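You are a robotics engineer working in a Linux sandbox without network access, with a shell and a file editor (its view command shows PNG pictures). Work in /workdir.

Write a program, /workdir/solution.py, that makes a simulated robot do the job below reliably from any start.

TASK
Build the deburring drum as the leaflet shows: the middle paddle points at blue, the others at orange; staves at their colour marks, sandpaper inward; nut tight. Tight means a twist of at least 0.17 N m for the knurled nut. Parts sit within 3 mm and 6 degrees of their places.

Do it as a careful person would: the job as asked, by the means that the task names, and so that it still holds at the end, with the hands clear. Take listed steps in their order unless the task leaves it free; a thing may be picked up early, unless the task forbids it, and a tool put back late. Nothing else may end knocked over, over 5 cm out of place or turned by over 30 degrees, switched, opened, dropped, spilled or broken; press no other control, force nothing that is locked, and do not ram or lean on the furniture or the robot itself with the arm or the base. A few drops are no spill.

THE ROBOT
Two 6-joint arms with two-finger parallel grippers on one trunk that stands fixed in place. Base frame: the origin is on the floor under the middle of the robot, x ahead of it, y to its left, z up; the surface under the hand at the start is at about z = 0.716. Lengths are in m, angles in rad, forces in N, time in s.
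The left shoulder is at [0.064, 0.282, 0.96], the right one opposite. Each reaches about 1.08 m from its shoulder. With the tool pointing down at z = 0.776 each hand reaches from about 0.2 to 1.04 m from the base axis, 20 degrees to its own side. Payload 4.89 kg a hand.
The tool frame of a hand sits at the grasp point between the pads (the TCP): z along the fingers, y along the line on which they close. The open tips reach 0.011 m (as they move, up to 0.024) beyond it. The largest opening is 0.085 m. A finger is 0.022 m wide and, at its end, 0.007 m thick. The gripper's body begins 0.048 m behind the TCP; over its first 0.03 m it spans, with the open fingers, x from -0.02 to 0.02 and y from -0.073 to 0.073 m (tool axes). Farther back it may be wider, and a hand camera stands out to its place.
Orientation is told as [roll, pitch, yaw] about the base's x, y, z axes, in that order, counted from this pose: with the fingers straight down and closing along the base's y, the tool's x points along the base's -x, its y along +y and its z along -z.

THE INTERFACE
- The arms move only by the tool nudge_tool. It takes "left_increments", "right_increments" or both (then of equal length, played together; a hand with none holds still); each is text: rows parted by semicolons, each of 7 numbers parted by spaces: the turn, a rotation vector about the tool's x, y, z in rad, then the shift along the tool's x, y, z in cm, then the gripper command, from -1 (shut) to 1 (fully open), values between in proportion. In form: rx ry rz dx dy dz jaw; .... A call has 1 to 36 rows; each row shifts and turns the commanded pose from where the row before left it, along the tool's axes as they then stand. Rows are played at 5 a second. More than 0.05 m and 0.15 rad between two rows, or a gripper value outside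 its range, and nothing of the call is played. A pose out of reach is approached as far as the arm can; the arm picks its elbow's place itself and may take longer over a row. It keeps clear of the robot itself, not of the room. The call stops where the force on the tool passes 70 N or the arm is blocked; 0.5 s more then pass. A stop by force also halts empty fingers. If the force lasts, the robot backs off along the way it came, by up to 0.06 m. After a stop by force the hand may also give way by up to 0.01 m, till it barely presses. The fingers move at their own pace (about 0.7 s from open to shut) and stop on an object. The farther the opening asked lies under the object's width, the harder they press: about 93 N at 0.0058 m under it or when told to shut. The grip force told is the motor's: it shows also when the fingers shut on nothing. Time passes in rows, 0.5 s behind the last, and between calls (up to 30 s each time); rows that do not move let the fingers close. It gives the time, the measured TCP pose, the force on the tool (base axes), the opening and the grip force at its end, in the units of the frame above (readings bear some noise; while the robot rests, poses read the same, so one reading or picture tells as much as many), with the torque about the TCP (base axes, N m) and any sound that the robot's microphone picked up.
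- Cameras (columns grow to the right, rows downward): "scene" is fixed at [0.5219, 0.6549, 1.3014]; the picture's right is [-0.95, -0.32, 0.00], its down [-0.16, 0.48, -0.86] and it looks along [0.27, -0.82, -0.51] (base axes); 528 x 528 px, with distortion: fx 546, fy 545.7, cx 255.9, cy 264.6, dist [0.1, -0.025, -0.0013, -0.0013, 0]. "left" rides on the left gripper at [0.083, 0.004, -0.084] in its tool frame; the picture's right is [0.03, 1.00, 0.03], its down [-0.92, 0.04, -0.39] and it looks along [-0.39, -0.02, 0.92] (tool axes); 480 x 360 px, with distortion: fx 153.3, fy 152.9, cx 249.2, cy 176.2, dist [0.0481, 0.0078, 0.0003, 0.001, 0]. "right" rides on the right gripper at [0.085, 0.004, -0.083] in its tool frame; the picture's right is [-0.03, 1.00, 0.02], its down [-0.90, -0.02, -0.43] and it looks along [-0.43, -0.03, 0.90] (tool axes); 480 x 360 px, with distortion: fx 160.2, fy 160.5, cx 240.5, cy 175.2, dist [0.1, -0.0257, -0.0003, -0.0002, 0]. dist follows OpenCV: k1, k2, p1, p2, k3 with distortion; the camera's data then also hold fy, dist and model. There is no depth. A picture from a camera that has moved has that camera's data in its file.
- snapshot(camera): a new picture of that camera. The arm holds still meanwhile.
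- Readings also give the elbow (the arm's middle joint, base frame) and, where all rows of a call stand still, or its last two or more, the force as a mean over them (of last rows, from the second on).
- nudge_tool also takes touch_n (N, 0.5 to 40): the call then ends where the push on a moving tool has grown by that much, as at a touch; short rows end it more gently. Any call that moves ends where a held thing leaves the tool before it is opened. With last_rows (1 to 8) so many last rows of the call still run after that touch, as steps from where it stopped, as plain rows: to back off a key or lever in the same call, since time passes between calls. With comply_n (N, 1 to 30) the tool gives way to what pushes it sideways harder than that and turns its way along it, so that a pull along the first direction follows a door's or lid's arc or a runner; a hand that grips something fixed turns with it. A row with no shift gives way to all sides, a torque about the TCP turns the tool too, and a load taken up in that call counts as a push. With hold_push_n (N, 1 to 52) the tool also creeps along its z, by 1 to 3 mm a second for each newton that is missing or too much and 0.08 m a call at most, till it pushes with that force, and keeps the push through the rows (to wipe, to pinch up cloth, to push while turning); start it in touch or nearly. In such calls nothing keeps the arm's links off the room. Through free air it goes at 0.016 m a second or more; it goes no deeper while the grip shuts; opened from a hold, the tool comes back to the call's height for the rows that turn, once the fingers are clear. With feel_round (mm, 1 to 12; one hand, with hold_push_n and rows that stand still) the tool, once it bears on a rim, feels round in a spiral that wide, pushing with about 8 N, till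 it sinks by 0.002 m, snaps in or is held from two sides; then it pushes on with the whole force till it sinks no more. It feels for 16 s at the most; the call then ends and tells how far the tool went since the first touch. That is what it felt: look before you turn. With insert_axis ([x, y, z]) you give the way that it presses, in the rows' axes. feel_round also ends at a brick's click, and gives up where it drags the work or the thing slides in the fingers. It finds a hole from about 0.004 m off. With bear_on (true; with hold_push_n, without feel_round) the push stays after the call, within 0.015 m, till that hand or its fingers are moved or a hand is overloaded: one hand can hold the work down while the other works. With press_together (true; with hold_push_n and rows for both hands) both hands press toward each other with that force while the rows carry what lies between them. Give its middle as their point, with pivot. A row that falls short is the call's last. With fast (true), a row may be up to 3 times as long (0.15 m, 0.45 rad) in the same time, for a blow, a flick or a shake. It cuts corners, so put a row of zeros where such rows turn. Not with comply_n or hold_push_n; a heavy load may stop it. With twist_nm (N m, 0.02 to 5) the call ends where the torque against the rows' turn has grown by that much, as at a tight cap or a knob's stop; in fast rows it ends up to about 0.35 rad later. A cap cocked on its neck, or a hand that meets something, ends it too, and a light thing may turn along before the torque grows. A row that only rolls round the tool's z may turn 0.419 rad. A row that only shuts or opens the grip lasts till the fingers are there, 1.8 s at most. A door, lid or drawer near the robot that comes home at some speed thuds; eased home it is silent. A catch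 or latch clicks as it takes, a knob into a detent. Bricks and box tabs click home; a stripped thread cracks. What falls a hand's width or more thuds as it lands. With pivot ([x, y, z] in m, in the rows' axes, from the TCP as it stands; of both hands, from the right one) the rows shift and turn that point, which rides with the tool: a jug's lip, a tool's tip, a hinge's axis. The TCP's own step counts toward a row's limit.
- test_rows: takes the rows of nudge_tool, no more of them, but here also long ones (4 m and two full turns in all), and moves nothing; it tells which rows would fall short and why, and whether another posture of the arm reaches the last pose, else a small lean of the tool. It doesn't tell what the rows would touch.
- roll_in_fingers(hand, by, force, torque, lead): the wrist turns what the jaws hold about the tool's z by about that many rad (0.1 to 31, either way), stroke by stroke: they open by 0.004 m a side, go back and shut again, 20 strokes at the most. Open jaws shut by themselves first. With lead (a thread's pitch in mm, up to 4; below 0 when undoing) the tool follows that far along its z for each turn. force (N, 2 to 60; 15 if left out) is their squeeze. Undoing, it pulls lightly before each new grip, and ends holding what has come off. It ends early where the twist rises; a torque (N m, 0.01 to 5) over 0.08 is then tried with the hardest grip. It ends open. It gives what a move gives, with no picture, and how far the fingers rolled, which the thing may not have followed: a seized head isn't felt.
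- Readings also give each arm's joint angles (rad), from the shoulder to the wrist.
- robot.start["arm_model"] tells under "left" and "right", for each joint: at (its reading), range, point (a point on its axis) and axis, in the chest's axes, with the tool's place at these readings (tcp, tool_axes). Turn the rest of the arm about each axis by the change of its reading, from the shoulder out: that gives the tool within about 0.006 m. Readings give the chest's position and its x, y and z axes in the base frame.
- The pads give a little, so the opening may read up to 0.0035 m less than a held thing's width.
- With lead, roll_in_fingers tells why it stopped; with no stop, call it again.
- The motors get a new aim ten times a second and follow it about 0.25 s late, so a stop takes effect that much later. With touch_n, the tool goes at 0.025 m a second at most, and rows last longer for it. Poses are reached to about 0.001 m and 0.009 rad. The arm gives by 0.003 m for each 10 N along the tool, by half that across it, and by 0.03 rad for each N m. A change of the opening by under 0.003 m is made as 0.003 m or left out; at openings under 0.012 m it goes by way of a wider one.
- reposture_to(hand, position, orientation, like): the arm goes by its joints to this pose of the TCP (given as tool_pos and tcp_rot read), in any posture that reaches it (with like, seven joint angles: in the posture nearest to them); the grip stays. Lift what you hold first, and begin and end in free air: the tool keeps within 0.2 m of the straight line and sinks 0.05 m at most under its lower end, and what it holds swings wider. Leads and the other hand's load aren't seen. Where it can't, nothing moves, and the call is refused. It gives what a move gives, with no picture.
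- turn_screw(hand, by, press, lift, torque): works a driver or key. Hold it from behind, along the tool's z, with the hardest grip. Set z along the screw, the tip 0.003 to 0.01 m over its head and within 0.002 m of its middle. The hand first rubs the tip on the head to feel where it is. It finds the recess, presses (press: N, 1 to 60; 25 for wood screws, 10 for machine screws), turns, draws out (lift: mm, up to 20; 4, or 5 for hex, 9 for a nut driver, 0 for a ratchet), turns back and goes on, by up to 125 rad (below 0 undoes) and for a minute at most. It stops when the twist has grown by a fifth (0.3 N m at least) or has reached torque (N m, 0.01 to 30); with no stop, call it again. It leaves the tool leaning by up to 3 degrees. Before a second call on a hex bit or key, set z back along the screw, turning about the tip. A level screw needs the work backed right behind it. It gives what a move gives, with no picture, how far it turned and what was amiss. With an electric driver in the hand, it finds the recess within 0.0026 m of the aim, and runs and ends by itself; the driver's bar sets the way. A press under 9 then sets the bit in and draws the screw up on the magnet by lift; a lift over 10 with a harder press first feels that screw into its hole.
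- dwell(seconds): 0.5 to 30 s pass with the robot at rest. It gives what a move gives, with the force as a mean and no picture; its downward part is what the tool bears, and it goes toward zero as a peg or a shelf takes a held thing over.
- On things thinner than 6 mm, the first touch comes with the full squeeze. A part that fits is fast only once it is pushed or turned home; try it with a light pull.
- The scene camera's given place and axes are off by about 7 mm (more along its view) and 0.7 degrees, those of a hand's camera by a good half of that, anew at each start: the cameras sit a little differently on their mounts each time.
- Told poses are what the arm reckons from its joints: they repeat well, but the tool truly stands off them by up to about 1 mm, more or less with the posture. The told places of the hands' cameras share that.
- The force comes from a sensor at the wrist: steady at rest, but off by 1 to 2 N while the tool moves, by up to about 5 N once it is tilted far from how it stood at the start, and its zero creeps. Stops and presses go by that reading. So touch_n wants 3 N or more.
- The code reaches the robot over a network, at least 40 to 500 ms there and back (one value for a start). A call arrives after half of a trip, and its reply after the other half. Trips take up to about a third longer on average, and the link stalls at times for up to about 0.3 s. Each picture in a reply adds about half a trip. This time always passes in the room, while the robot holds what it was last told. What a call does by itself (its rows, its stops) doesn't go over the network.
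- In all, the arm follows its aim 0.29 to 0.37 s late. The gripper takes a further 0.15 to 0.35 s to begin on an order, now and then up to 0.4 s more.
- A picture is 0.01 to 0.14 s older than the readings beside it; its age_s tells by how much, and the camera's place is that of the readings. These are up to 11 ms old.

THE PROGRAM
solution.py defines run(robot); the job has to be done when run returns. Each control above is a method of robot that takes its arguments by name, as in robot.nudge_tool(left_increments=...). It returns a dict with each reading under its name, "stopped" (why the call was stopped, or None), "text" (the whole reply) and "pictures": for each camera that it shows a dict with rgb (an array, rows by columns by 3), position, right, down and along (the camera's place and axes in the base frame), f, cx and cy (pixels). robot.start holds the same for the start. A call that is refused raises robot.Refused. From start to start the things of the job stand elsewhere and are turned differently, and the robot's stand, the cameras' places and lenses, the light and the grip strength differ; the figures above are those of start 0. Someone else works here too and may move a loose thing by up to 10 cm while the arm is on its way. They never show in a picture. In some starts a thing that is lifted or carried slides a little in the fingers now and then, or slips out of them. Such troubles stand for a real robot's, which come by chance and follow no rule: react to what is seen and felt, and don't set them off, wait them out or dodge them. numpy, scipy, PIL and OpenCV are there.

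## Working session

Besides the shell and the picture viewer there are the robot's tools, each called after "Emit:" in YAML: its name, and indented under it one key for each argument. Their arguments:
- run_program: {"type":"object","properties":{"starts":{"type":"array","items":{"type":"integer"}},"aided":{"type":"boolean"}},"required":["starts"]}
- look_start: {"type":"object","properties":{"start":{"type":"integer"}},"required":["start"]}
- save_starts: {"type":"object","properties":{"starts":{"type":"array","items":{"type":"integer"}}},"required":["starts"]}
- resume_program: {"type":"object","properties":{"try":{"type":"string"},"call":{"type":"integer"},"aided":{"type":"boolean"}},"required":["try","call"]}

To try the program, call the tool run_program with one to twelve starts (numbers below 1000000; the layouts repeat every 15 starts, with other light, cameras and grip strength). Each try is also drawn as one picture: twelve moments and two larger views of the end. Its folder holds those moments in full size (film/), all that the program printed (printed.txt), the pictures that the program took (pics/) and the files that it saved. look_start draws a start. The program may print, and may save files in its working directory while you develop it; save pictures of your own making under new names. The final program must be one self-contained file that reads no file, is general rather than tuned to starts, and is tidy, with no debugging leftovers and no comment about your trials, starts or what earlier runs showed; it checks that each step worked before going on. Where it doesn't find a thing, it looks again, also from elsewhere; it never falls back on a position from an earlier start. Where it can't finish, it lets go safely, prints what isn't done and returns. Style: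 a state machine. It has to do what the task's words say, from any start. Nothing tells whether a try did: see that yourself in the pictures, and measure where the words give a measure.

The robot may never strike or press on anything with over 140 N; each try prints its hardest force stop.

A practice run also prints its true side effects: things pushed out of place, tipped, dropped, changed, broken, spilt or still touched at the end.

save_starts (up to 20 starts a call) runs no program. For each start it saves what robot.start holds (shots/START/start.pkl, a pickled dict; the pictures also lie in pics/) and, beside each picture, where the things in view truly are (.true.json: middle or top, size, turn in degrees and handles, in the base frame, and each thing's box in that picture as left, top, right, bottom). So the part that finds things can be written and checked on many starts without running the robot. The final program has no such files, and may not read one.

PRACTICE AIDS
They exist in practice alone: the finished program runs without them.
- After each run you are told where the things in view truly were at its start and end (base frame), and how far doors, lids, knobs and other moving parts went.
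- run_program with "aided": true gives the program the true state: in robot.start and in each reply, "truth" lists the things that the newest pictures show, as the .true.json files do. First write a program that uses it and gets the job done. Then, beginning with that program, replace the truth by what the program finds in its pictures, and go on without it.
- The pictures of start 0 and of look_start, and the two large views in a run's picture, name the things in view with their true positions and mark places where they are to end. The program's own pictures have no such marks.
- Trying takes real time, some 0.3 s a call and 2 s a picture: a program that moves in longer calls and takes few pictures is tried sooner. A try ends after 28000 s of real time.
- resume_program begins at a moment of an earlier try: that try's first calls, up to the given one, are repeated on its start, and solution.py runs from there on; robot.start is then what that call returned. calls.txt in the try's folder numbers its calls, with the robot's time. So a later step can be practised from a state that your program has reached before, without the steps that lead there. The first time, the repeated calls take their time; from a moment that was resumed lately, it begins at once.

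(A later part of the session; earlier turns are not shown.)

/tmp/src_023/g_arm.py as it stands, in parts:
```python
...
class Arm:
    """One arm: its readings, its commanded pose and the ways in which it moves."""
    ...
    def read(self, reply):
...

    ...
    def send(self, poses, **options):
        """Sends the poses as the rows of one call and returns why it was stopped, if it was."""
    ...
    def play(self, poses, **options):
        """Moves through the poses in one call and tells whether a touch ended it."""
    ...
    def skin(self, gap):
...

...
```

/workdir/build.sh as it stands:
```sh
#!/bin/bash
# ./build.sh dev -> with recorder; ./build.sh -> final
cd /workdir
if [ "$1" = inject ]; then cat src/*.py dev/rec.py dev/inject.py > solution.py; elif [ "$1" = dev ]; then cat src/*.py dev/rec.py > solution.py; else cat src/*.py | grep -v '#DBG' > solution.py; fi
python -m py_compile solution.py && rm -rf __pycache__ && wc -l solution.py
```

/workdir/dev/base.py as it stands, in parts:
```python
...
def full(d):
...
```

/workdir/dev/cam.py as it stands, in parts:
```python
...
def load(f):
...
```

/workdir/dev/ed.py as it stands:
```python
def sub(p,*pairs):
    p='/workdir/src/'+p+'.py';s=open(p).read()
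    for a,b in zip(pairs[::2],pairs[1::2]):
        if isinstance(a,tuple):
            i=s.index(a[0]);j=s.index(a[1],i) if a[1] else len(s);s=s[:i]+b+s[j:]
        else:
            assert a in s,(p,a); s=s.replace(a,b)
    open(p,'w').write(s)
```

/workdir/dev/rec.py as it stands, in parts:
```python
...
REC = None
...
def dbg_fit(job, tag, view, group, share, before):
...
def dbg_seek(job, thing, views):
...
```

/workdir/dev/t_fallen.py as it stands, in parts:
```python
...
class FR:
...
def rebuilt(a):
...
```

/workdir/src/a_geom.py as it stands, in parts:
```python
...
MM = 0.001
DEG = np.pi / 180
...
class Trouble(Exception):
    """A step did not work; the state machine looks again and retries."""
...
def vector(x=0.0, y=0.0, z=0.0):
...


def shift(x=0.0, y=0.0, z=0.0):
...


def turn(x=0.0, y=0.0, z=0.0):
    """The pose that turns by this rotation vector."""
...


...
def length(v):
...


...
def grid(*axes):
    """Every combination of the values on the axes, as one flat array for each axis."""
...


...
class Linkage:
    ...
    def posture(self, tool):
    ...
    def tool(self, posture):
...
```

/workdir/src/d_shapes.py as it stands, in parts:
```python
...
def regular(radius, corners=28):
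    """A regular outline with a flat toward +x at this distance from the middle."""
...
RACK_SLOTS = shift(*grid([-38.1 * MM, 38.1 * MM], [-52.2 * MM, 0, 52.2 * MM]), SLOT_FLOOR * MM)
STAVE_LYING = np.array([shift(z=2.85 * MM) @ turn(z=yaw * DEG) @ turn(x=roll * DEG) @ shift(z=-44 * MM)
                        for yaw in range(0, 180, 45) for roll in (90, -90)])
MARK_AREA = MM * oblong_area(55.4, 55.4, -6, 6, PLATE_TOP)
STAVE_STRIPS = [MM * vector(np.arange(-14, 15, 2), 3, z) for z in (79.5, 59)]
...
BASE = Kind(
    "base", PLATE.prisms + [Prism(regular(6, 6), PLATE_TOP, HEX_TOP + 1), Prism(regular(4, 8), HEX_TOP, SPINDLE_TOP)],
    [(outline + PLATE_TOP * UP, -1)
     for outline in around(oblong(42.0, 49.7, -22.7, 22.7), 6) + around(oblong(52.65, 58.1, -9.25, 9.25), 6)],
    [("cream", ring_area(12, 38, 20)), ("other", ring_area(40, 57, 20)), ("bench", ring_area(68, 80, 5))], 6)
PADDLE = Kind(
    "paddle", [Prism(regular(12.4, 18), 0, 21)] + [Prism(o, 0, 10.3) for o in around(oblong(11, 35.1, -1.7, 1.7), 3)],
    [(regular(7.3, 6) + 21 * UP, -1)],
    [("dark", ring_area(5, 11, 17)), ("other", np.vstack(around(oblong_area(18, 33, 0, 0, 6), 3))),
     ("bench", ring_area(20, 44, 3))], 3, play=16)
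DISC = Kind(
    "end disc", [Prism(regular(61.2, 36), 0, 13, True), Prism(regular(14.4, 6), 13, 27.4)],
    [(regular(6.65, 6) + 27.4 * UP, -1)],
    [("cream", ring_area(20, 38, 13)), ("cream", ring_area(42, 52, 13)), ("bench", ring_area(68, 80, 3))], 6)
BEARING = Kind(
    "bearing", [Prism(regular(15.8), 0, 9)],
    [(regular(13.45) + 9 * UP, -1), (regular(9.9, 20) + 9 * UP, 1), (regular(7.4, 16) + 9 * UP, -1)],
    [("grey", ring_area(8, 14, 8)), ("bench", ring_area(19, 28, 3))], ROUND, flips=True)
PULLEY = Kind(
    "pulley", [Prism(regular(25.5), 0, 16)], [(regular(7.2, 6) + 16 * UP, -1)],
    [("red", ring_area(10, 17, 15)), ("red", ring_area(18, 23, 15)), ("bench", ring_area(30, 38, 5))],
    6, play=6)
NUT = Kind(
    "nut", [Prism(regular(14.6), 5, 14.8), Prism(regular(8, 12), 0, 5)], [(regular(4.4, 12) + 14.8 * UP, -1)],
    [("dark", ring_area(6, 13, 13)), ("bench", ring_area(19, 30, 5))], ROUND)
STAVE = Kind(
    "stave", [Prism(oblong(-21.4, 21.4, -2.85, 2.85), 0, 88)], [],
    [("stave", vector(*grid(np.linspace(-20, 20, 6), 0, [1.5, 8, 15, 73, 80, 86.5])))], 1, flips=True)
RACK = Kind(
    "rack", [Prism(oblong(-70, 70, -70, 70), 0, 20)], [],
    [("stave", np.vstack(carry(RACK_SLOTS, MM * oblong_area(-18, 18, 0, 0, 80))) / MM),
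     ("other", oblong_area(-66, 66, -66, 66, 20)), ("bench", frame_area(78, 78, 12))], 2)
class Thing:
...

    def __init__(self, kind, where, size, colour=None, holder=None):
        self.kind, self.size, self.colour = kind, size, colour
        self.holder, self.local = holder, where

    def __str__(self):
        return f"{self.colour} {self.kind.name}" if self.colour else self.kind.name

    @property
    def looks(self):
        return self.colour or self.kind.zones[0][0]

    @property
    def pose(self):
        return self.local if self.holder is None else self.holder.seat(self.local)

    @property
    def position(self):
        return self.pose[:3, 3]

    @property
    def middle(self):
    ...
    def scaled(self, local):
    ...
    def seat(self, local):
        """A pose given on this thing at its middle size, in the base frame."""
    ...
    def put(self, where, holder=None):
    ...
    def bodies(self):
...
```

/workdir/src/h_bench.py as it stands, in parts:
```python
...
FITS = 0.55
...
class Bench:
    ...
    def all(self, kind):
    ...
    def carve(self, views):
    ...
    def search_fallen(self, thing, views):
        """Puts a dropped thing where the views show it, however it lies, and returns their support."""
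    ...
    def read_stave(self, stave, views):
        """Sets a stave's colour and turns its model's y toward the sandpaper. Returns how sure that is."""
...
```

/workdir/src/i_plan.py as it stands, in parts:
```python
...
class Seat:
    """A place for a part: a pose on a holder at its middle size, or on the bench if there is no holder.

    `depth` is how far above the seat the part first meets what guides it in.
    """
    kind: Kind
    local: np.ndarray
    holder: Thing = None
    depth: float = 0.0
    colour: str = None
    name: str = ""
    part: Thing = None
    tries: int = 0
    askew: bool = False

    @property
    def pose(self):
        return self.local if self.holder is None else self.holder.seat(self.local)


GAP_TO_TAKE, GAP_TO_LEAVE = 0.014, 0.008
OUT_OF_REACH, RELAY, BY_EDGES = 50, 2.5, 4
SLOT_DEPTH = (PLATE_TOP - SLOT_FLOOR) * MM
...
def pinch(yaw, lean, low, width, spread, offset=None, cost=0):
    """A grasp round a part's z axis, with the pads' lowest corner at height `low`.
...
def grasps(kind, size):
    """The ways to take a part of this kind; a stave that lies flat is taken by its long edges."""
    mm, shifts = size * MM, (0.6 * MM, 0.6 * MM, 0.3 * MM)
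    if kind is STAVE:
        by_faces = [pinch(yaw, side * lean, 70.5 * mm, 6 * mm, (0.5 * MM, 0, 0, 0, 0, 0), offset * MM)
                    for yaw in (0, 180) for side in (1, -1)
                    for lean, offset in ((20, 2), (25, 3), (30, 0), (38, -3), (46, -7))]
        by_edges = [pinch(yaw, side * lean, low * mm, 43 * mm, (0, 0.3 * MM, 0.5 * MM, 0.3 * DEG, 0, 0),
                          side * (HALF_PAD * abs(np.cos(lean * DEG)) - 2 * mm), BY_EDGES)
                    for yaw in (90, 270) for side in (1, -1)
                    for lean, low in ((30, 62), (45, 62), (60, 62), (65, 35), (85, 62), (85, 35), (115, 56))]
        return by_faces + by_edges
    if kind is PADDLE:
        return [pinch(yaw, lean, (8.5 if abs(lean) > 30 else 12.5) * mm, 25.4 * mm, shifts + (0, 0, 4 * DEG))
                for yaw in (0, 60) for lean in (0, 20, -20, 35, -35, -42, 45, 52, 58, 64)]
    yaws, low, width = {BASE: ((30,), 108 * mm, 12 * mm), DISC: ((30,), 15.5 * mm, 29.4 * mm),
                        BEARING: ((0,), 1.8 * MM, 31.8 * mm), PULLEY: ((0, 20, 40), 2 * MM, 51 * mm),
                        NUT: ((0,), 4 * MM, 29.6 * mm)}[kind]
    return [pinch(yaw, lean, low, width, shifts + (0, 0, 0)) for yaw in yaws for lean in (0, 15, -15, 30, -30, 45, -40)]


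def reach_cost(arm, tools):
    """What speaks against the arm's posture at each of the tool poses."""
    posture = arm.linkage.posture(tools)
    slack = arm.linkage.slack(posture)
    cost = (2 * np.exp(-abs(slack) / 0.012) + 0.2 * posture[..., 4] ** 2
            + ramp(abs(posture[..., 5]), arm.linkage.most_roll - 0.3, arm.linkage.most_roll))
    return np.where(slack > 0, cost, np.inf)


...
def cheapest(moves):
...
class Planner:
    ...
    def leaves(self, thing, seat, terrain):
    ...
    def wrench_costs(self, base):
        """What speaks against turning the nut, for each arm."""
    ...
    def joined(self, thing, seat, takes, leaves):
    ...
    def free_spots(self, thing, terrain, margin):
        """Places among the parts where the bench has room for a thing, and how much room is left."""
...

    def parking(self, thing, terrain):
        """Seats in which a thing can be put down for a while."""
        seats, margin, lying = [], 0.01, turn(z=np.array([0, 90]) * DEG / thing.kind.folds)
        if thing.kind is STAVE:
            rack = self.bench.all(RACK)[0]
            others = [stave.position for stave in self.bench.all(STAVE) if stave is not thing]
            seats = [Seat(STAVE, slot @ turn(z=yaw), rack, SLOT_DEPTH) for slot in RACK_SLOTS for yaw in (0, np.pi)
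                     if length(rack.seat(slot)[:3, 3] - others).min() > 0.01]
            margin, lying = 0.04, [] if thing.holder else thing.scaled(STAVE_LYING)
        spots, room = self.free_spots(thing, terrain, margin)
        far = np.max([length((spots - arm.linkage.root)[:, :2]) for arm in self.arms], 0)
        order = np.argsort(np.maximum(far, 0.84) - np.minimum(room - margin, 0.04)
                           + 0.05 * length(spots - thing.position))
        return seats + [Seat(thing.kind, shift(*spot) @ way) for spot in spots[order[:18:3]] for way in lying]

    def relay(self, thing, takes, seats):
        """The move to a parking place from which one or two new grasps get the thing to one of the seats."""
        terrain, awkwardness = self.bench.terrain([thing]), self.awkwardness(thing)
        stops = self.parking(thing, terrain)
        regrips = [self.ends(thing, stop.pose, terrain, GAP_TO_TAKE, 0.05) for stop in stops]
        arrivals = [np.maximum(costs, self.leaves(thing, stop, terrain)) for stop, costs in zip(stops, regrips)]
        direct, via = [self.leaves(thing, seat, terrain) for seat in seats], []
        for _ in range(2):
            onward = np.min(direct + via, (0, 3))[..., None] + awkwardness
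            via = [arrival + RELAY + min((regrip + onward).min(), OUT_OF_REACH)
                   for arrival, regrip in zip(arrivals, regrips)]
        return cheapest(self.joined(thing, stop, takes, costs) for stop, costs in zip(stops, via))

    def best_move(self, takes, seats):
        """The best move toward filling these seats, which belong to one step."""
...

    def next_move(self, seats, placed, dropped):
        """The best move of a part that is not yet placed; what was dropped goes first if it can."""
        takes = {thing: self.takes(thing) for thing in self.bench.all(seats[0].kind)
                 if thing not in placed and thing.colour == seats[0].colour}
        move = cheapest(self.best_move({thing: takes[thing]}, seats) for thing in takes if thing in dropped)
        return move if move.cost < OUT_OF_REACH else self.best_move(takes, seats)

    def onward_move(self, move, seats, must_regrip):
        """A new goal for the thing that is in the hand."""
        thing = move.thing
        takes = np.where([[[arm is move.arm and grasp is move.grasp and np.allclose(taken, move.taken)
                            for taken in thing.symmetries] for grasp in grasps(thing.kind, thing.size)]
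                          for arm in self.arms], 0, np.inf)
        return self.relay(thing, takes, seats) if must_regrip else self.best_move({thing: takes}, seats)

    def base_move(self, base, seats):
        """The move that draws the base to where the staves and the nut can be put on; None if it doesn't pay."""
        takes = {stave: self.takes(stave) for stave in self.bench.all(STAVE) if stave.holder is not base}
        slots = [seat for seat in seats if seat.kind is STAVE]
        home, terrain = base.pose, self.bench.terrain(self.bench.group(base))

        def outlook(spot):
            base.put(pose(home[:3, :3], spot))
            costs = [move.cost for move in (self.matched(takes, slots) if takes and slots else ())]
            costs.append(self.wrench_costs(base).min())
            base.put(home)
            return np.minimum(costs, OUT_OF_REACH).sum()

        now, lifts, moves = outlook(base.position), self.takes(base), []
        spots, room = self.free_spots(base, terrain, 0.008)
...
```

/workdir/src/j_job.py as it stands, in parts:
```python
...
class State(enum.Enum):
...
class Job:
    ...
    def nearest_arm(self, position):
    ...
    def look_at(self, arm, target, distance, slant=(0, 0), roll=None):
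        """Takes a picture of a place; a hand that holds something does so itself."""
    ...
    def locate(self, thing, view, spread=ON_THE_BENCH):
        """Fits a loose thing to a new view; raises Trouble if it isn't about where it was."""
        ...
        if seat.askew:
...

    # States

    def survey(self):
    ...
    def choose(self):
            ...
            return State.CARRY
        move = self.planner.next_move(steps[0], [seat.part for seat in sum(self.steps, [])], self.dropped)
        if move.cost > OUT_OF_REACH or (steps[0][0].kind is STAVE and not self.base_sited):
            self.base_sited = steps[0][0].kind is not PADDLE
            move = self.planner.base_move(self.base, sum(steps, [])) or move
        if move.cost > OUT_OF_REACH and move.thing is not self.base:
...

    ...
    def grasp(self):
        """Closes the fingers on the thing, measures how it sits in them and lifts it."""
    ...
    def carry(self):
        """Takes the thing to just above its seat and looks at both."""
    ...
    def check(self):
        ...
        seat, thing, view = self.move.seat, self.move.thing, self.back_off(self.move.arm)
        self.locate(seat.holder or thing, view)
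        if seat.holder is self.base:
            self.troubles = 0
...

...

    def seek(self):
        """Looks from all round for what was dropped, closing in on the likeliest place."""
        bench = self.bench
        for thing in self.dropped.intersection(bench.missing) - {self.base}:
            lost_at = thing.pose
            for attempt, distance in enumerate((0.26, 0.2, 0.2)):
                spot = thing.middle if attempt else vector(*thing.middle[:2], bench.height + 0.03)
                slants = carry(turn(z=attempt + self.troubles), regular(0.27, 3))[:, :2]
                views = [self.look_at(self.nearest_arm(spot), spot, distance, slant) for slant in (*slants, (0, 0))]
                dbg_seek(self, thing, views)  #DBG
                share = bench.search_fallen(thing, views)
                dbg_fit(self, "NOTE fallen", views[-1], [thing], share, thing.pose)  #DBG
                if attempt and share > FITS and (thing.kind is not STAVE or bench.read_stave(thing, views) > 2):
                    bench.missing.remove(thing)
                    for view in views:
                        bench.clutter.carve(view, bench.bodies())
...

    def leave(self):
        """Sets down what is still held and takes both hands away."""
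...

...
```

```bash
cd /workdir && export OMP_NUM_THREADS=1 OPENBLAS_NUM_THREADS=1 && cat > /tmp/e1.py <<'EOF'
exec(open('/workdir/dev/ed.py').read())
sub('j_job',
('    def seek(self):','    def leave(self):'),
'''    def seek(self):
        """Looks for what was dropped near where it fell."""
        for thing in self.dropped.intersection(self.bench.missing) - {self.base}:
            lost_at = thing.pose
            if self.close_in(thing):
                self.bench.missing.remove(thing)
                for view in self.views:
                    self.bench.clutter.carve(view, self.bench.bodies())
            else:
                thing.put(lost_at)
                if thing.kind is STAVE:
                    raise Trouble(f"the dropped {thing} is nowhere to be seen")
        return State.FIND

''',
'''    # States
''','''    def close_in(self, thing):
        """Looks from all round at the likeliest place of a dropped thing and tells whether it is found."""
        for attempt, distance in enumerate((0.26, 0.2, 0.2)):
            spot = thing.middle if attempt else vector(*thing.middle[:2], self.bench.height + 0.03)
            self.views = []
            for slant in (*carry(turn(z=attempt + self.troubles), regular(0.27, 3)), np.zeros(3)):
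                self.look_at(self.nearest_arm(spot), spot, distance, slant[:2])
            dbg_seek(self, thing, self.views)  #DBG
            share = self.bench.search_fallen(thing, self.views)
            dbg_fit(self, "NOTE fallen", self.views[-1], [thing], share, thing.pose)  #DBG
            if attempt and share > FITS and (thing.kind is not STAVE or self.tell_faces(thing)):
                return True
        return False

    def tell_faces(self, stave):
        """Finds the sandpaper on a dropped stave, with a look at each face if need be."""
        for slant in 0.6 * stave.pose[:2, 1] * [[1], [-1]]:
            if self.bench.read_stave(stave, self.views) < 6:
                self.look_at(self.nearest_arm(stave.middle), stave.middle, 0.2, slant)
        return self.bench.read_stave(stave, self.views) > 2

    # States
''',
'''        self.locate(seat.holder or thing, view)
''','''        if seat.topples:
            self.bench.missing.append(thing)
            return State.SEEK
        self.locate(seat.holder or thing, view)
''',
'''        move = self.planner.next_move(steps[0], [seat.part for seat in sum(self.steps, [])], self.dropped)
''','''        fallen = [thing for thing in self.dropped if thing.holder is None and thing is not self.base]
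        move = self.planner.next_move(steps[0], [seat.part for seat in sum(self.steps, [])], fallen)
''',
'self.planner.base_move(self.base, sum(steps, []))','self.planner.base_move(self.base, sum(steps, []), fallen)')
sub('i_plan',
'''    `depth` is how far above the seat the part first meets what guides it in.
''','''    `depth` is how far above the seat the part first meets what guides it in;
    `topples` says that the part is set on its edge there, to tip over by itself.
''',
'''    askew: bool = False
''','''    askew: bool = False
    topples: bool = False
''',
('    if kind is PADDLE:\n','def reach_cost'),
'''    if kind is PADDLE:
        width, spread = 25.4 * mm, shifts + (0, 0, 4 * DEG)
        ways = [pinch(yaw, lean, (8.5 if abs(lean) > 30 else 12.5) * mm, width, spread)
                for yaw in (0, 60) for lean in (0, 20, -20, 35, -35, -42, 45, 52, 58, 64)]
    else:
        yaws, low, width = {BASE: ((30,), 108 * mm, 12 * mm), DISC: ((30,), 15.5 * mm, 29.4 * mm),
                            BEARING: ((0,), 1.8 * MM, 31.8 * mm), PULLEY: ((0, 20, 40), 2 * MM, 51 * mm),
                            NUT: ((0,), 4 * MM, 29.6 * mm)}[kind]
        spread = shifts + (0, 0, 0)
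        ways = [pinch(yaw, lean, low, width, spread) for yaw in yaws for lean in (0, 15, -15, 30, -30, 45, -40)]
    for lean in (52, 58, 64) if kind in (PADDLE, NUT) else ():
        ways.append(pinch(180, lean, (11 if kind is PADDLE else 2.5) * mm, width, spread, cost=FALLEN))
        ways[-1].tool = shift(z=size * kind.height) @ turn(x=np.pi) @ ways[-1].tool
    return ways


''',
'"""The ways to take a part of this kind; a stave that lies flat is taken by its long edges."""',
'''"""The ways to take a part of this kind.

    A fallen stave can also be taken by its long edges, and an upturned paddle or nut from its underside.
    """''',
'BY_EDGES','FALLEN',
('    def parking(self','    def relay'),
'''    def bench_seats(self, thing, terrain, margin, ways):
        """Seats on free spots that both arms reach, for each of the ways in which the thing may lie."""
        spots, room = self.free_spots(thing, terrain, margin)
        far = np.max([length((spots - arm.linkage.root)[:, :2]) for arm in self.arms], 0)
        order = np.argsort(np.maximum(far, 0.84) - np.minimum(room - margin, 0.04)
                           + 0.05 * length(spots - thing.position))
        ways = ways @ shift(z=-thing.kind.height / 2)
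        ways = thing.scaled(shift(z=-carry(ways, thing.kind.corners)[..., 2].min(1)) @ ways)
        return [Seat(thing.kind, shift(*spot) @ way) for spot in spots[order[:18:3]] for way in ways]

    def parking(self, thing, terrain):
        """Seats in which a thing can be put down for a while."""
        if thing.kind is not STAVE:
            return self.bench_seats(thing, terrain, 0.01, turn(z=np.array([0, 90]) * DEG / thing.kind.folds))
        rack = self.bench.all(RACK)[0]
        others = [stave.position for stave in self.bench.all(STAVE) if stave is not thing]
        seats = [Seat(STAVE, slot @ turn(z=yaw), rack, SLOT_DEPTH) for slot in RACK_SLOTS for yaw in (0, np.pi)
                 if length(rack.seat(slot)[:3, 3] - others).min() > 0.01]
        yaw, roll = grid(np.arange(0, 180, 45) * DEG, [np.pi / 2, -np.pi / 2])
        return seats + ([] if thing.holder else self.bench_seats(thing, terrain, 0.04, turn(z=yaw) @ turn(x=roll)))

    def righting(self, thing, takes):
        """The move that turns an upturned thing far enough to settle upright when it is let go."""
        terrain = self.bench.terrain([thing])
        stops = self.bench_seats(thing, terrain, 0.03, turn(z=np.arange(0, 360, 30) * DEG) @ turn(y=-70 * DEG))
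        return cheapest(self.joined(thing, dataclasses.replace(stop, topples=True), takes,
                                    self.leaves(thing, stop, terrain)) for stop in stops)

''',
('    def next_move','    def onward_move'),
'''    def next_move(self, seats, placed, fallen):
        """The best move of a part that is not yet placed; what has fallen goes first if it can."""
        takes = {thing: self.takes(thing) for thing in self.bench.all(seats[0].kind)
                 if thing not in placed and thing.colour == seats[0].colour}
        move = cheapest(self.righting(thing, costs) if thing.upturned else self.best_move({thing: costs}, seats)
                        for thing, costs in takes.items() if thing in fallen)
        return move if move.cost < OUT_OF_REACH else self.best_move(takes, seats)

''',
('    def base_move','        slots = '),
'''    def base_move(self, base, seats, fallen):
        """The move that draws the base to where the staves and the nut can be put on, and away from what has fallen.

        None if it doesn't pay.
        """
        takes = {stave: self.takes(stave) for stave in self.bench.all(STAVE) if stave.holder not in (base, None)}
''',
'''            costs.append(self.wrench_costs(base).min())
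''','''            costs += [self.wrench_costs(base).min()] + [self.takes(thing).min() for thing in fallen]
''')
sub('d_shapes','''    @property
    def symmetries(self):''','''    @property
    def upturned(self):
        return self.pose[2, 2] < -0.7 and not self.kind.flips

    @property
    def symmetries(self):''')
EOF
python /tmp/e1.py && cat > /tmp/t2.py <<'EOF'
exec(open('/workdir/dev/t_fallen.py').read())
for a in sys.argv[1].split(','):
    B,t,W,P,seats=rebuilt(a);t0=time.time();base=B.all(BASE)[0]
    placed=[x for x in B.things if x is not t and x.kind is t.kind]
    m=P.next_move(seats,placed,[t]);print(a,t,t.middle,P.takes(t).min((1,2)),'%.1f'%m.cost,m.seat and m.seat.topples,'%.1fs'%(time.time()-t0))
    if m.cost>50:
        m=P.base_move(base,seats,[t]);print('   base',m and (m.cost,m.seat.pose[:3,3]-base.position),'%.1fs'%(time.time()-t0))
    else: print(m.arm.side,m.arm.linkage.posture(m.seat.pose@m.left@m.grasp.tool),m.seat.pose[:3,3],m.grasp.tool[:3,2:].T)
    n=B.all(NUT)[0];n.put(n.pose@n.scaled(NUT.upside_down));print('   nut',n.middle,P.takes(n).min((1,2)),P.righting(n,P.takes(n)).cost)
EOF
python /tmp/t2.py 57,62,58,59,65
```

```text
57 blue stave [0.912 0.196 0.729] [inf inf] inf False 3.9s
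   base (np.float64(20.342347929833792), array([-0.033, -0.036,  0.   ])) 5.4s
   nut [ 0.852 -0.101  0.728] [4.817 4.797] inf
62 orange stave [0.917 0.034 0.723] [inf inf] inf False 3.5s
   base None 6.3s
   nut [ 0.783 -0.221  0.728] [4.829 4.792] inf
58 orange stave [ 0.89  -0.177  0.727] [inf inf] inf False 3.6s
   base None 8.5s
   nut [ 0.552 -0.372  0.731] [4.818 4.758] inf
59 paddle [ 0.778 -0.145  0.727] [  inf 4.854] inf False 2.0s
   base None 3.0s
   nut [0.722 0.126 0.724] [4.803 4.803] 5.35170078655055
65 paddle [0.81  0.011 0.721] [4.795 4.879] inf False 1.9s
   base (np.float64(9.08991172621641), array([-0.055,  0.007,  0.   ])) 3.3s
   nut [ 0.916 -0.261  0.718] [  inf 4.799] 6.568563420512441
```

```bash
cd /workdir && export OMP_NUM_THREADS=1 OPENBLAS_NUM_THREADS=1 && cat > /tmp/t4.py <<'EOF'
exec(open('/workdir/dev/t_fallen.py').read())
for s in range(6):
  st=pickle.load(open(f'/workdir/shots/{s}/start.pkl','rb'));a=Arm(FR(st),'left');out=[]
  for k in (PADDLE,NUT):
    for tilt in (-70,-75,-80,70):
        g=grasps(k,1.)[-1];w=turn(y=tilt*DEG);w=shift(z=-carry(w,k.corners)[:,2].min())@w
        out.append(max(carry(w@sy@g.tool,a.skin(g.width+.008))[:,2].min() for sy in k.symmetries)/MM)
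  print(a.camera.mount[:3,3],np.round(out,1))
print(grasps(PADDLE,1.)[-1].tool)
EOF
python /tmp/t4.py
```

```text
[ 0.084  0.004 -0.085] [-23.6 -19.6 -15.5  21.1   1.    2.2   3.4   1. ]
[ 0.081  0.002 -0.08 ] [-23.6 -19.6 -15.5  21.1   1.    2.2   3.4   1. ]
[ 0.079 -0.004 -0.084] [-23.6 -19.6 -15.5  21.1   1.    2.2   3.4   1. ]
[ 0.077 -0.001 -0.079] [-23.6 -19.6 -15.5  21.1   1.    2.2   3.4   1. ]
[ 0.077  0.    -0.086] [-23.6 -19.6 -15.5  21.1   1.    2.2   3.4   1. ]
[ 0.076  0.002 -0.081] [-23.6 -19.6 -15.5  21.1   1.    2.2   3.4   1. ]
[[ 0.438 -0.     0.899 -0.017]
 [-0.     1.     0.    -0.   ]
 [-0.899 -0.     0.438 -0.01 ]
 [ 0.     0.     0.     1.   ]]
```

```bash
cd /workdir && export OMP_NUM_THREADS=1 OPENBLAS_NUM_THREADS=1 && cat > /tmp/e1.py <<'EOF'
exec(open('/workdir/dev/ed.py').read())
sub('i_plan','pinch(180, lean, (11','pinch(0, lean, (11',
('        return cheapest(self.joined(thing, dataclasses.replace','    def relay'),
'''        stops = [Seat(thing.kind, shift(z=0.003) @ stop.pose, topples=True) for stop in stops]
        return cheapest(self.joined(thing, stop, takes, self.leaves(thing, stop, terrain)) for stop in stops)

''')
s=open('/workdir/src/d_shapes.py').read()
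if 'STAVE_LYING' in s: sub('d_shapes',('STAVE_LYING','MARK_AREA ='),'')
EOF
python /tmp/e1.py; python /tmp/t2.py 59,65,66,60
cat > dev/inject.py <<'EOF'

# ---- dev-only: lets parts fall on purpose to exercise the recovery
_follow, _rng, _done = Arm.follow, None, set()
MOST_TROUBLES = 4
_P = {PADDLE: .5, STAVE: 0, BASE: .7, DISC: .8, BEARING: .8, PULLEY: .8, NUT: .9}
def _inject(self, legs, **o):
    global _rng
    if _rng is None:
        _rng = np.random.default_rng(_zlib.crc32(REC.start['pictures']['left']['rgb'].tobytes())); _rng.random()
    t = JOB.move and JOB.move.thing
    if STATE is State.CARRY and t not in _done:
        _done.add(t)
        if _P[t.kind] and _rng.random() < _P[t.kind]:
            rows = np.concatenate(legs); n = len(rows); k = _rng.integers(5, n + 4); rows = rows[np.minimum(np.arange(k), n - 1)]
            while len(rows) > 36: self.play(rows[:30]); rows = rows[30:]
            self.jaws = np.r_[np.zeros(len(rows) - 4), np.full(4, max(self.gap + 0.006, 0.013))]; self.send(rows); self.jaws = 0; self.aim = self.tool
            raise Trouble('injected %s %d/%d' % (t, k, n))
    return _follow(self, legs, **o)
Arm.follow = _inject
EOF
./build.sh inject
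```

```text
59 paddle [ 0.778 -0.145  0.727] [4.903 4.972] 5.1 True 1.2s
left [-0.483  0.499 -0.142  0.907 -0.032 -0.025] [ 0.674 -0.063  0.738] [[-0.848  0.     0.53 ]
 [ 0.015 -0.    -0.012]]
   nut [0.722 0.126 0.724] [4.803 4.803] 5.351700786544388
65 paddle [0.81  0.011 0.721] [4.814   inf] 5.0 True 1.1s
left [-0.395  0.562 -0.149  0.904 -0.101 -0.079] [ 0.764 -0.048  0.731] [[-0.848  0.     0.53 ]
 [ 0.015 -0.    -0.012]]
   nut [ 0.916 -0.261  0.718] [  inf 4.799] 6.5685632616090235
66 blue stave [0.683 0.268 0.741] [0.679 1.829] 0.9 False 0.1s
left [-0.403  0.631  0.026  0.509 -0.128 -0.224] [ 0.774 -0.067  0.723] [[-0.5    0.    -0.866]
 [ 0.012 -0.     0.102]]
   nut [ 0.625 -0.296  0.726] [4.797 4.755] 5.339375199470814
60 paddle [0.714 0.029 0.726] [0. 0.] 0.7 False 0.1s
left [-0.577  0.752 -0.07   0.511  0.626 -2.334] [ 0.856 -0.08   0.735] [[-0.354 -0.612 -0.707]
 [ 0.005  0.008  0.033]]
   nut [ 0.684 -0.285  0.723] [4.817 4.773] 5.380957668266758
2169 solution.py
```

Emit:
run_program:
  starts: [59,65,60,63,67,68,69,70]
  aided: true

```text
start 59: the program ran to its end; ended at 1319 s after 470 calls; force stops 0; side effects: none; picture: runs/027_start59/film.png
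truly, at the start (base frame, m): drum base middle [0.873, -0.065, 0.794], turned 85.0 degrees; sanding stave middle [0.808, 0.144, 0.766], turned 98.0 degrees; sanding stave middle [0.819, 0.069, 0.766], turned 98.0 degrees; sanding stave middle [0.86, 0.152, 0.766], turned 98.0 degrees; sanding stave middle [0.911, 0.159, 0.766], turned 98.0 degrees; sanding stave middle [0.871, 0.076, 0.766], turned 98.0 degrees; sanding stave middle [0.922, 0.084, 0.766], turned -81.0 degrees; drum paddle middle [0.669, -0.297, 0.728], turned 156.0 degrees; drum paddle middle [0.62, 0.016, 0.728], turned 146.0 degrees; drum paddle middle [0.728, -0.019, 0.728], turned -39.0 degrees; drum end disc middle [0.883, -0.243, 0.731], turned -58.0 degrees; ball bearing middle [0.751, -0.122, 0.722], turned -138.0 degrees; drive pulley middle [0.646, 0.184, 0.725], turned -140.0 degrees; knurled nut middle [0.722, 0.126, 0.725], turned 172.0 degrees; red plug middle [0.696, -0.357, 0.722], turned 28.0 degrees; press punch middle [0.688, 0.443, 0.741], turned -72.0 degrees
truly, at the end (base frame, m): drum base middle [0.833, -0.052, 0.794], turned 76.0 degrees; sanding stave middle [0.864, -0.019, 0.766], turned -44.0 degrees; sanding stave middle [0.801, -0.086, 0.766], turned 137.0 degrees; sanding stave middle [0.788, -0.042, 0.766], turned 77.0 degrees; sanding stave middle [0.877, -0.063, 0.766], turned -103.0 degrees; sanding stave middle [0.846, -0.096, 0.766], turned -163.0 degrees; sanding stave middle [0.819, -0.008, 0.766], turned 17.0 degrees; drum paddle middle [0.838, -0.046, 0.748], turned -43.0 degrees; drum end disc middle [0.833, -0.052, 0.816], turned -43.0 degrees; drive pulley middle [0.833, -0.052, 0.847], turned -104.0 degrees; knurled nut middle [0.833, -0.052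, 0.863], turned 17.0 degrees; punch holder middle [0.618, 0.58, 0.723], turned -82.0 degrees; thumb nut middle [0.63, 0.419, 0.725], turned -136.0 degrees; press punch middle [0.688, 0.443, 0.741], turned -72.0 degrees; blue plug middle [0.682, -0.451, 0.722], turned 40.0 degrees; press punch middle [0.72, 0.453, 0.741], turned -72.0 degrees

start 65: the program ran to its end; ended at 1279 s after 508 calls; force stops 0; side effects: none; picture: runs/027_start65/film.png
truly, at the start (base frame, m): drum base middle [0.932, 0.105, 0.788], turned 81.0 degrees; sanding stave middle [0.914, 0.273, 0.76], turned 113.0 degrees; sanding stave middle [0.867, 0.253, 0.76], turned 113.0 degrees; sanding stave middle [0.933, 0.363, 0.76], turned -67.0 degrees; sanding stave middle [0.885, 0.342, 0.76], turned -67.0 degrees; sanding stave middle [0.962, 0.293, 0.76], turned -67.0 degrees; sanding stave middle [0.837, 0.322, 0.76], turned -67.0 degrees; drum paddle middle [0.785, 0.149, 0.722], turned 41.0 degrees; drum paddle middle [0.735, 0.068, 0.722], turned -123.0 degrees; drum paddle middle [0.745, -0.024, 0.722], turned -167.0 degrees; drum end disc middle [0.951, -0.089, 0.725], turned -170.0 degrees; ball bearing middle [0.808, -0.169, 0.716], turned 161.0 degrees; drive pulley middle [0.76, -0.209, 0.719], turned -168.0 degrees; knurled nut middle [0.917, -0.261, 0.719], turned -179.0 degrees; red plug middle [0.777, -0.333, 0.716], turned -22.0 degrees; black plug middle [0.841, -0.336, 0.717], turned 5.0 degrees
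truly, at the end (base frame, m): drum base middle [0.864, 0.123, 0.788], turned 83.0 degrees; sanding stave middle [0.882, 0.081, 0.76], turned -157.0 degrees; sanding stave middle [0.837, 0.086, 0.76], turned 143.0 degrees; sanding stave middle [0.819, 0.128, 0.76], turned 83.0 degrees; sanding stave middle [0.91, 0.117, 0.76], turned -98.0 degrees; drum paddle middle [0.867, 0.115, 0.741], turned -157.0 degrees; drum end disc middle [0.864, 0.123, 0.809], turned -157.0 degrees; drive pulley middle [0.864, 0.123, 0.84], turned -103.0 degrees; knurled nut middle [0.864, 0.123, 0.856], turned 103.0 degrees; press punch middle [0.722, 0.543, 0.738], turned -112.0 degrees; press punch middle [0.756, 0.528, 0.738], turned -112.0 degrees; punch holder middle [0.735, 0.69, 0.717], turned -72.0 degrees; press punch middle [0.79, 0.514, 0.738], turned -112.0 degrees; punch rack middle [0.773, 0.521, 0.724], turned -112.0 degrees

start 60: the program ran to its end; ended at 1526 s after 624 calls; force stops 0; side effects: none; picture: runs/027_start60/film.png
truly, at the start (base frame, m): drum base middle [0.857, -0.079, 0.789], turned -67.0 degrees; sanding stave middle [0.796, 0.114, 0.763], turned -83.0 degrees; sanding stave middle [0.788, 0.185, 0.763], turned -83.0 degrees; sanding stave middle [0.894, 0.125, 0.763], turned -83.0 degrees; sanding stave middle [0.845, 0.12, 0.763], turned 97.0 degrees; sanding stave middle [0.886, 0.196, 0.763], turned 97.0 degrees; sanding stave middle [0.837, 0.191, 0.763], turned -83.0 degrees; drum paddle middle [0.731, 0.106, 0.726], turned -160.0 degrees; drum paddle middle [0.729, 0.003, 0.726], turned 158.0 degrees; drum paddle middle [0.724, -0.16, 0.726], turned -103.0 degrees; drum end disc middle [0.896, -0.268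, 0.73], turned 112.0 degrees; ball bearing middle [0.936, 0.05, 0.721], turned 128.0 degrees; drive pulley middle [0.963, -0.146, 0.724], turned -172.0 degrees; knurled nut middle [0.684, -0.285, 0.724], turned -174.0 degrees; thumb nut middle [0.678, 0.293, 0.724], turned -145.0 degrees; press punch middle [0.646, 0.421, 0.741], turned -102.0 degrees
truly, at the end (base frame, m): drum base middle [0.857, -0.02, 0.789], turned -154.0 degrees; sanding stave middle [0.882, 0.016, 0.763], turned -34.0 degrees; sanding stave middle [0.838, 0.019, 0.763], turned 25.0 degrees; sanding stave middle [0.814, -0.017, 0.763], turned 86.0 degrees; drum end disc middle [0.857, -0.021, 0.81], turned 26.0 degrees; ball bearing middle [0.857, -0.02, 0.828], turned -95.0 degrees; drive pulley middle [0.857, -0.021, 0.839], turned -154.0 degrees; knurled nut middle [0.857, -0.02, 0.855], turned -84.0 degrees; press punch middle [0.646, 0.421, 0.741], turned -102.0 degrees; punch holder middle [0.688, 0.605, 0.723], turned -63.0 degrees; blue plug middle [0.646, -0.431, 0.721], turned 16.0 degrees; press punch middle [0.679, 0.413, 0.741], turned -102.0 degrees; black plug middle [0.724, -0.492, 0.722], turned -25.0 degrees; press punch middle [0.713, 0.406, 0.741], turned -102.0 degrees; punch rack middle [0.696, 0.41, 0.728], turned -102.0 degrees; red plug middle [0.696, -0.391, 0.721], turned 22.0 degrees

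start 63: the program ran to its end; ended at 1404 s after 527 calls; force stops 0; side effects: none; picture: runs/027_start63/film.png
truly, at the start (base frame, m): drum base middle [0.729, -0.215, 0.798], turned -49.0 degrees; sanding stave middle [0.753, -0.035, 0.77], turned 90.0 degrees; sanding stave middle [0.754, 0.042, 0.77], turned -90.0 degrees; sanding stave middle [0.807, 0.042, 0.77], turned -89.0 degrees; sanding stave middle [0.806, -0.036, 0.77], turned -90.0 degrees; sanding stave middle [0.7, -0.035, 0.77], turned -90.0 degrees; sanding stave middle [0.7, 0.043, 0.77], turned -90.0 degrees; drum paddle middle [0.561, -0.498, 0.73], turned 30.0 degrees; drum paddle middle [0.541, -0.098, 0.73], turned 161.0 degrees; drum paddle middle [0.537, -0.236, 0.73], turned -16.0 degrees; drum end disc middle [0.726, -0.424, 0.734], turned -109.0 degrees; ball bearing middle [0.481, -0.367, 0.724], turned 145.0 degrees; drive pulley middle [0.592, 0.057, 0.728], turned -101.0 degrees; knurled nut middle [0.518, -0.297, 0.727], turned -52.0 degrees; press punch middle [0.643, 0.262, 0.746], turned -106.0 degrees; press punch middle [0.677, 0.252, 0.746], turned -106.0 degrees
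truly, at the end (base frame, m): drum base middle [0.741, -0.209, 0.798], turned -51.0 degrees; sanding stave middle [0.749, -0.256, 0.77], turned -171.0 degrees; sanding stave middle [0.705, -0.239, 0.77], turned 129.0 degrees; sanding stave middle [0.778, -0.18, 0.77], turned -51.0 degrees; sanding stave middle [0.734, -0.163, 0.77], turned 9.0 degrees; sanding stave middle [0.698, -0.192, 0.77], turned 69.0 degrees; sanding stave middle [0.785, -0.227, 0.77], turned -111.0 degrees; drum paddle middle [0.743, -0.218, 0.794], turned -171.0 degrees; drum paddle middle [0.748, -0.205, 0.751], turned -51.0 degrees; drum paddle middle [0.735, -0.215, 0.772], turned 129.0 degrees; drum end disc middle [0.741, -0.21, 0.821], turned 8.0 degrees; drive pulley middle [0.741, -0.21, 0.852], turned -109.0 degrees; knurled nut middle [0.741, -0.209, 0.869], turned 142.0 degrees; black plug middle [0.499, -0.61, 0.725], turned -48.0 degrees; red plug middle [0.474, -0.564, 0.724], turned -14.0 degrees; yellow plug middle [0.541, -0.644, 0.724], turned 13.0 degrees

start 67: the program ran to its end; ended at 1034 s after 394 calls; force stops 0; side effects: none; picture: runs/027_start67/film.png
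truly, at the start (base frame, m): drum base middle [0.788, -0.113, 0.794], turned 113.0 degrees; sanding stave middle [0.749, 0.127, 0.765], turned -105.0 degrees; sanding stave middle [0.768, 0.205, 0.765], turned -104.0 degrees; sanding stave middle [0.695, 0.14, 0.765], turned -104.0 degrees; sanding stave middle [0.715, 0.218, 0.765], turned 76.0 degrees; sanding stave middle [0.822, 0.191, 0.765], turned 76.0 degrees; sanding stave middle [0.802, 0.113, 0.765], turned 76.0 degrees; drum paddle middle [0.59, -0.315, 0.724], turned 113.0 degrees; drum paddle middle [0.641, -0.031, 0.724], turned -49.0 degrees; drum paddle middle [0.608, -0.194, 0.724], turned 54.0 degrees; drum end disc middle [0.788, -0.296, 0.727], turned -7.0 degrees; ball bearing middle [0.595, -0.135, 0.717], turned 106.0 degrees; drive pulley middle [0.619, 0.152, 0.721], turned -90.0 degrees; knurled nut middle [0.673, -0.15, 0.721], turned -12.0 degrees; thumb nut middle [0.666, 0.274, 0.721], turned -131.0 degrees; green plug middle [0.751, -0.41, 0.717], turned 8.0 degrees
truly, at the end (base frame, m): drum base middle [0.794, -0.113, 0.794], turned 112.0 degrees; sanding stave middle [0.801, -0.064, 0.765], turned -8.0 degrees; sanding stave middle [0.839, -0.095, 0.765], turned -68.0 degrees; sanding stave middle [0.832, -0.143, 0.765], turned -129.0 degrees; sanding stave middle [0.756, -0.082, 0.765], turned 52.0 degrees; sanding stave middle [0.749, -0.13, 0.765], turned 112.0 degrees; sanding stave middle [0.787, -0.161, 0.765], turned 172.0 degrees; drum paddle middle [0.801, -0.117, 0.745], turned -127.0 degrees; drum paddle middle [0.793, -0.121, 0.767], turned 172.0 degrees; drum paddle middle [0.786, -0.116, 0.789], turned 111.0 degrees; drum end disc middle [0.794, -0.113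, 0.818], turned 51.0 degrees; ball bearing middle [0.794, -0.112, 0.837], turned 8.0 degrees; drive pulley middle [0.794, -0.113, 0.85], turned -8.0 degrees; knurled nut middle [0.794, -0.113, 0.867], turned 176.0 degrees; blue plug middle [0.536, -0.47, 0.717], turned -9.0 degrees; punch holder middle [0.678, 0.531, 0.718], turned -108.0 degrees

start 68: the program ran to its end; ended at 4059 s after 1486 calls; force stops 0; side effects: none; picture: runs/027_start68/film.png
truly, at the start (base frame, m): drum base middle [0.873, 0.065, 0.806], turned -47.0 degrees; sanding stave middle [0.914, 0.323, 0.778], turned -77.0 degrees; sanding stave middle [0.863, 0.311, 0.778], turned -77.0 degrees; sanding stave middle [0.83, 0.226, 0.778], turned -77.0 degrees; sanding stave middle [0.88, 0.237, 0.778], turned 103.0 degrees; sanding stave middle [0.931, 0.249, 0.778], turned -77.0 degrees; sanding stave middle [0.812, 0.3, 0.778], turned -77.0 degrees; drum paddle middle [0.718, 0.162, 0.74], turned -10.0 degrees; drum paddle middle [0.793, -0.087, 0.74], turned 37.0 degrees; drum paddle middle [0.761, -0.003, 0.74], turned 166.0 degrees; drum end disc middle [0.975, -0.121, 0.743], turned 177.0 degrees; ball bearing middle [1.012, 0.022, 0.734], turned 125.0 degrees; drive pulley middle [0.719, 0.07, 0.737], turned 61.0 degrees; knurled nut middle [0.792, -0.194, 0.737], turned 103.0 degrees; thumb nut middle [0.725, 0.416, 0.737], turned -103.0 degrees; press punch middle [0.73, 0.509, 0.756], turned -100.0 degrees
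truly, at the end (base frame, m): drum base middle [0.826, 0.113, 0.806], turned -47.0 degrees; sanding stave middle [0.914, 0.323, 0.778], turned -77.0 degrees; sanding stave middle [0.863, 0.311, 0.778], turned -77.0 degrees; sanding stave middle [0.83, 0.226, 0.778], turned -77.0 degrees; sanding stave middle [0.88, 0.237, 0.778], turned 103.0 degrees; sanding stave middle [0.931, 0.249, 0.778], turned -77.0 degrees; sanding stave middle [0.812, 0.3, 0.778], turned -77.0 degrees; drum paddle middle [0.818, -0.01, 0.74], turned 120.0 degrees; drum paddle middle [0.832, 0.119, 0.76], turned -47.0 degrees; drum paddle middle [0.833, 0.111, 0.78], turned -112.0 degrees; drum end disc middle [0.975, -0.121, 0.743], turned 177.0 degrees; ball bearing middle [1.012, 0.022, 0.734], turned 125.0 degrees; drive pulley middle [0.719, 0.07, 0.737], turned 61.0 degrees; knurled nut middle [0.792, -0.194, 0.737], turned 103.0 degrees; press punch middle [0.767, 0.502, 0.756], turned -100.0 degrees; thumb nut middle [0.725, 0.416, 0.737], turned -103.0 degrees

start 69: the program ran to its end; ended at 1331 s after 506 calls; force stops 0; side effects: none; picture: runs/027_start69/film.png
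truly, at the start (base frame, m): drum base middle [0.816, -0.273, 0.788], turned -33.0 degrees; sanding stave middle [0.882, 0.015, 0.762], turned 64.0 degrees; sanding stave middle [0.838, 0.036, 0.762], turned 64.0 degrees; sanding stave middle [0.806, -0.028, 0.762], turned 64.0 degrees; sanding stave middle [0.85, -0.05, 0.762], turned 64.0 degrees; sanding stave middle [0.926, -0.007, 0.762], turned 64.0 degrees; sanding stave middle [0.894, -0.071, 0.762], turned 64.0 degrees; drum paddle middle [0.766, 0.067, 0.726], turned 51.0 degrees; drum paddle middle [0.681, -0.155, 0.726], turned -31.0 degrees; drum paddle middle [0.678, -0.343, 0.726], turned -139.0 degrees; drum end disc middle [0.727, -0.478, 0.729], turned -94.0 degrees; ball bearing middle [0.571, -0.407, 0.72], turned -6.0 degrees; drive pulley middle [0.601, -0.236, 0.723], turned -37.0 degrees; knurled nut middle [0.594, -0.364, 0.723], turned -126.0 degrees; black plug middle [0.585, -0.549, 0.721], turned -11.0 degrees; red plug middle [0.512, -0.521, 0.72], turned -59.0 degrees
truly, at the end (base frame, m): drum base middle [0.772, -0.214, 0.788], turned -31.0 degrees; sanding stave middle [0.794, -0.176, 0.762], turned -31.0 degrees; sanding stave middle [0.75, -0.176, 0.762], turned 28.0 degrees; sanding stave middle [0.793, -0.251, 0.762], turned -151.0 degrees; sanding stave middle [0.749, -0.251, 0.762], turned 149.0 degrees; sanding stave middle [0.728, -0.213, 0.762], turned 89.0 degrees; sanding stave middle [0.815, -0.214, 0.762], turned -91.0 degrees; drum paddle middle [0.776, -0.207, 0.784], turned -31.0 degrees; drum paddle middle [0.776, -0.207, 0.745], turned -31.0 degrees; drum paddle middle [0.779, -0.213, 0.764], turned -91.0 degrees; drum end disc middle [0.772, -0.213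, 0.809], turned -32.0 degrees; drive pulley middle [0.772, -0.213, 0.838], turned -96.0 degrees; knurled nut middle [0.617, -0.345, 0.73], turned -52.0 degrees; blue plug middle [0.487, -0.591, 0.72], turned -8.0 degrees; yellow plug middle [0.553, -0.608, 0.72], turned 23.0 degrees; red plug middle [0.512, -0.521, 0.72], turned -59.0 degrees

start 70: the program ran to its end; ended at 795 s after 315 calls; force stops 0; side effects: none; picture: runs/027_start70/film.png
truly, at the start (base frame, m): drum base middle [0.905, 0.038, 0.8], turned -89.0 degrees; sanding stave middle [0.743, 0.331, 0.773], turned 87.0 degrees; sanding stave middle [0.74, 0.26, 0.773], turned 87.0 degrees; sanding stave middle [0.792, 0.329, 0.773], turned 87.0 degrees; sanding stave middle [0.838, 0.256, 0.773], turned -93.0 degrees; sanding stave middle [0.789, 0.258, 0.773], turned 89.0 degrees; sanding stave middle [0.841, 0.327, 0.773], turned 87.0 degrees; drum paddle middle [0.705, 0.013, 0.737], turned -76.0 degrees; drum paddle middle [0.812, 0.067, 0.737], turned -77.0 degrees; drum paddle middle [0.822, -0.097, 0.737], turned 135.0 degrees; drum end disc middle [0.95, -0.111, 0.74], turned -77.0 degrees; ball bearing middle [0.735, -0.122, 0.731], turned 76.0 degrees; drive pulley middle [0.802, 0.144, 0.735], turned -79.0 degrees; knurled nut middle [0.776, -0.147, 0.734], turned 130.0 degrees; red plug middle [0.754, -0.239, 0.732], turned 11.0 degrees; press punch middle [0.628, 0.53, 0.754], turned -79.0 degrees
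truly, at the end (base frame, m): drum base middle [0.891, 0.051, 0.8], turned -90.0 degrees; sanding stave middle [0.87, 0.013, 0.773], turned 151.0 degrees; sanding stave middle [0.848, 0.051, 0.773], turned 91.0 degrees; sanding stave middle [0.87, 0.088, 0.773], turned 30.0 degrees; sanding stave middle [0.913, 0.013, 0.773], turned -150.0 degrees; sanding stave middle [0.935, 0.051, 0.773], turned -90.0 degrees; sanding stave middle [0.913, 0.088, 0.773], turned -30.0 degrees; drum paddle middle [0.888, 0.057, 0.756], turned 30.0 degrees; drum paddle middle [0.884, 0.05, 0.776], turned 91.0 degrees; drum paddle middle [0.888, 0.044, 0.795], turned 150.0 degrees; drum end disc middle [1.006, -0.137, 0.74], turned 106.0 degrees; ball bearing middle [0.735, -0.122, 0.731], turned 76.0 degrees; drive pulley middle [0.802, 0.144, 0.735], turned -79.0 degrees; knurled nut middle [0.776, -0.147, 0.734], turned 130.0 degrees; press punch middle [0.628, 0.53, 0.754], turned -79.0 degrees; press punch middle [0.665, 0.537, 0.754], turned -79.0 degrees
```

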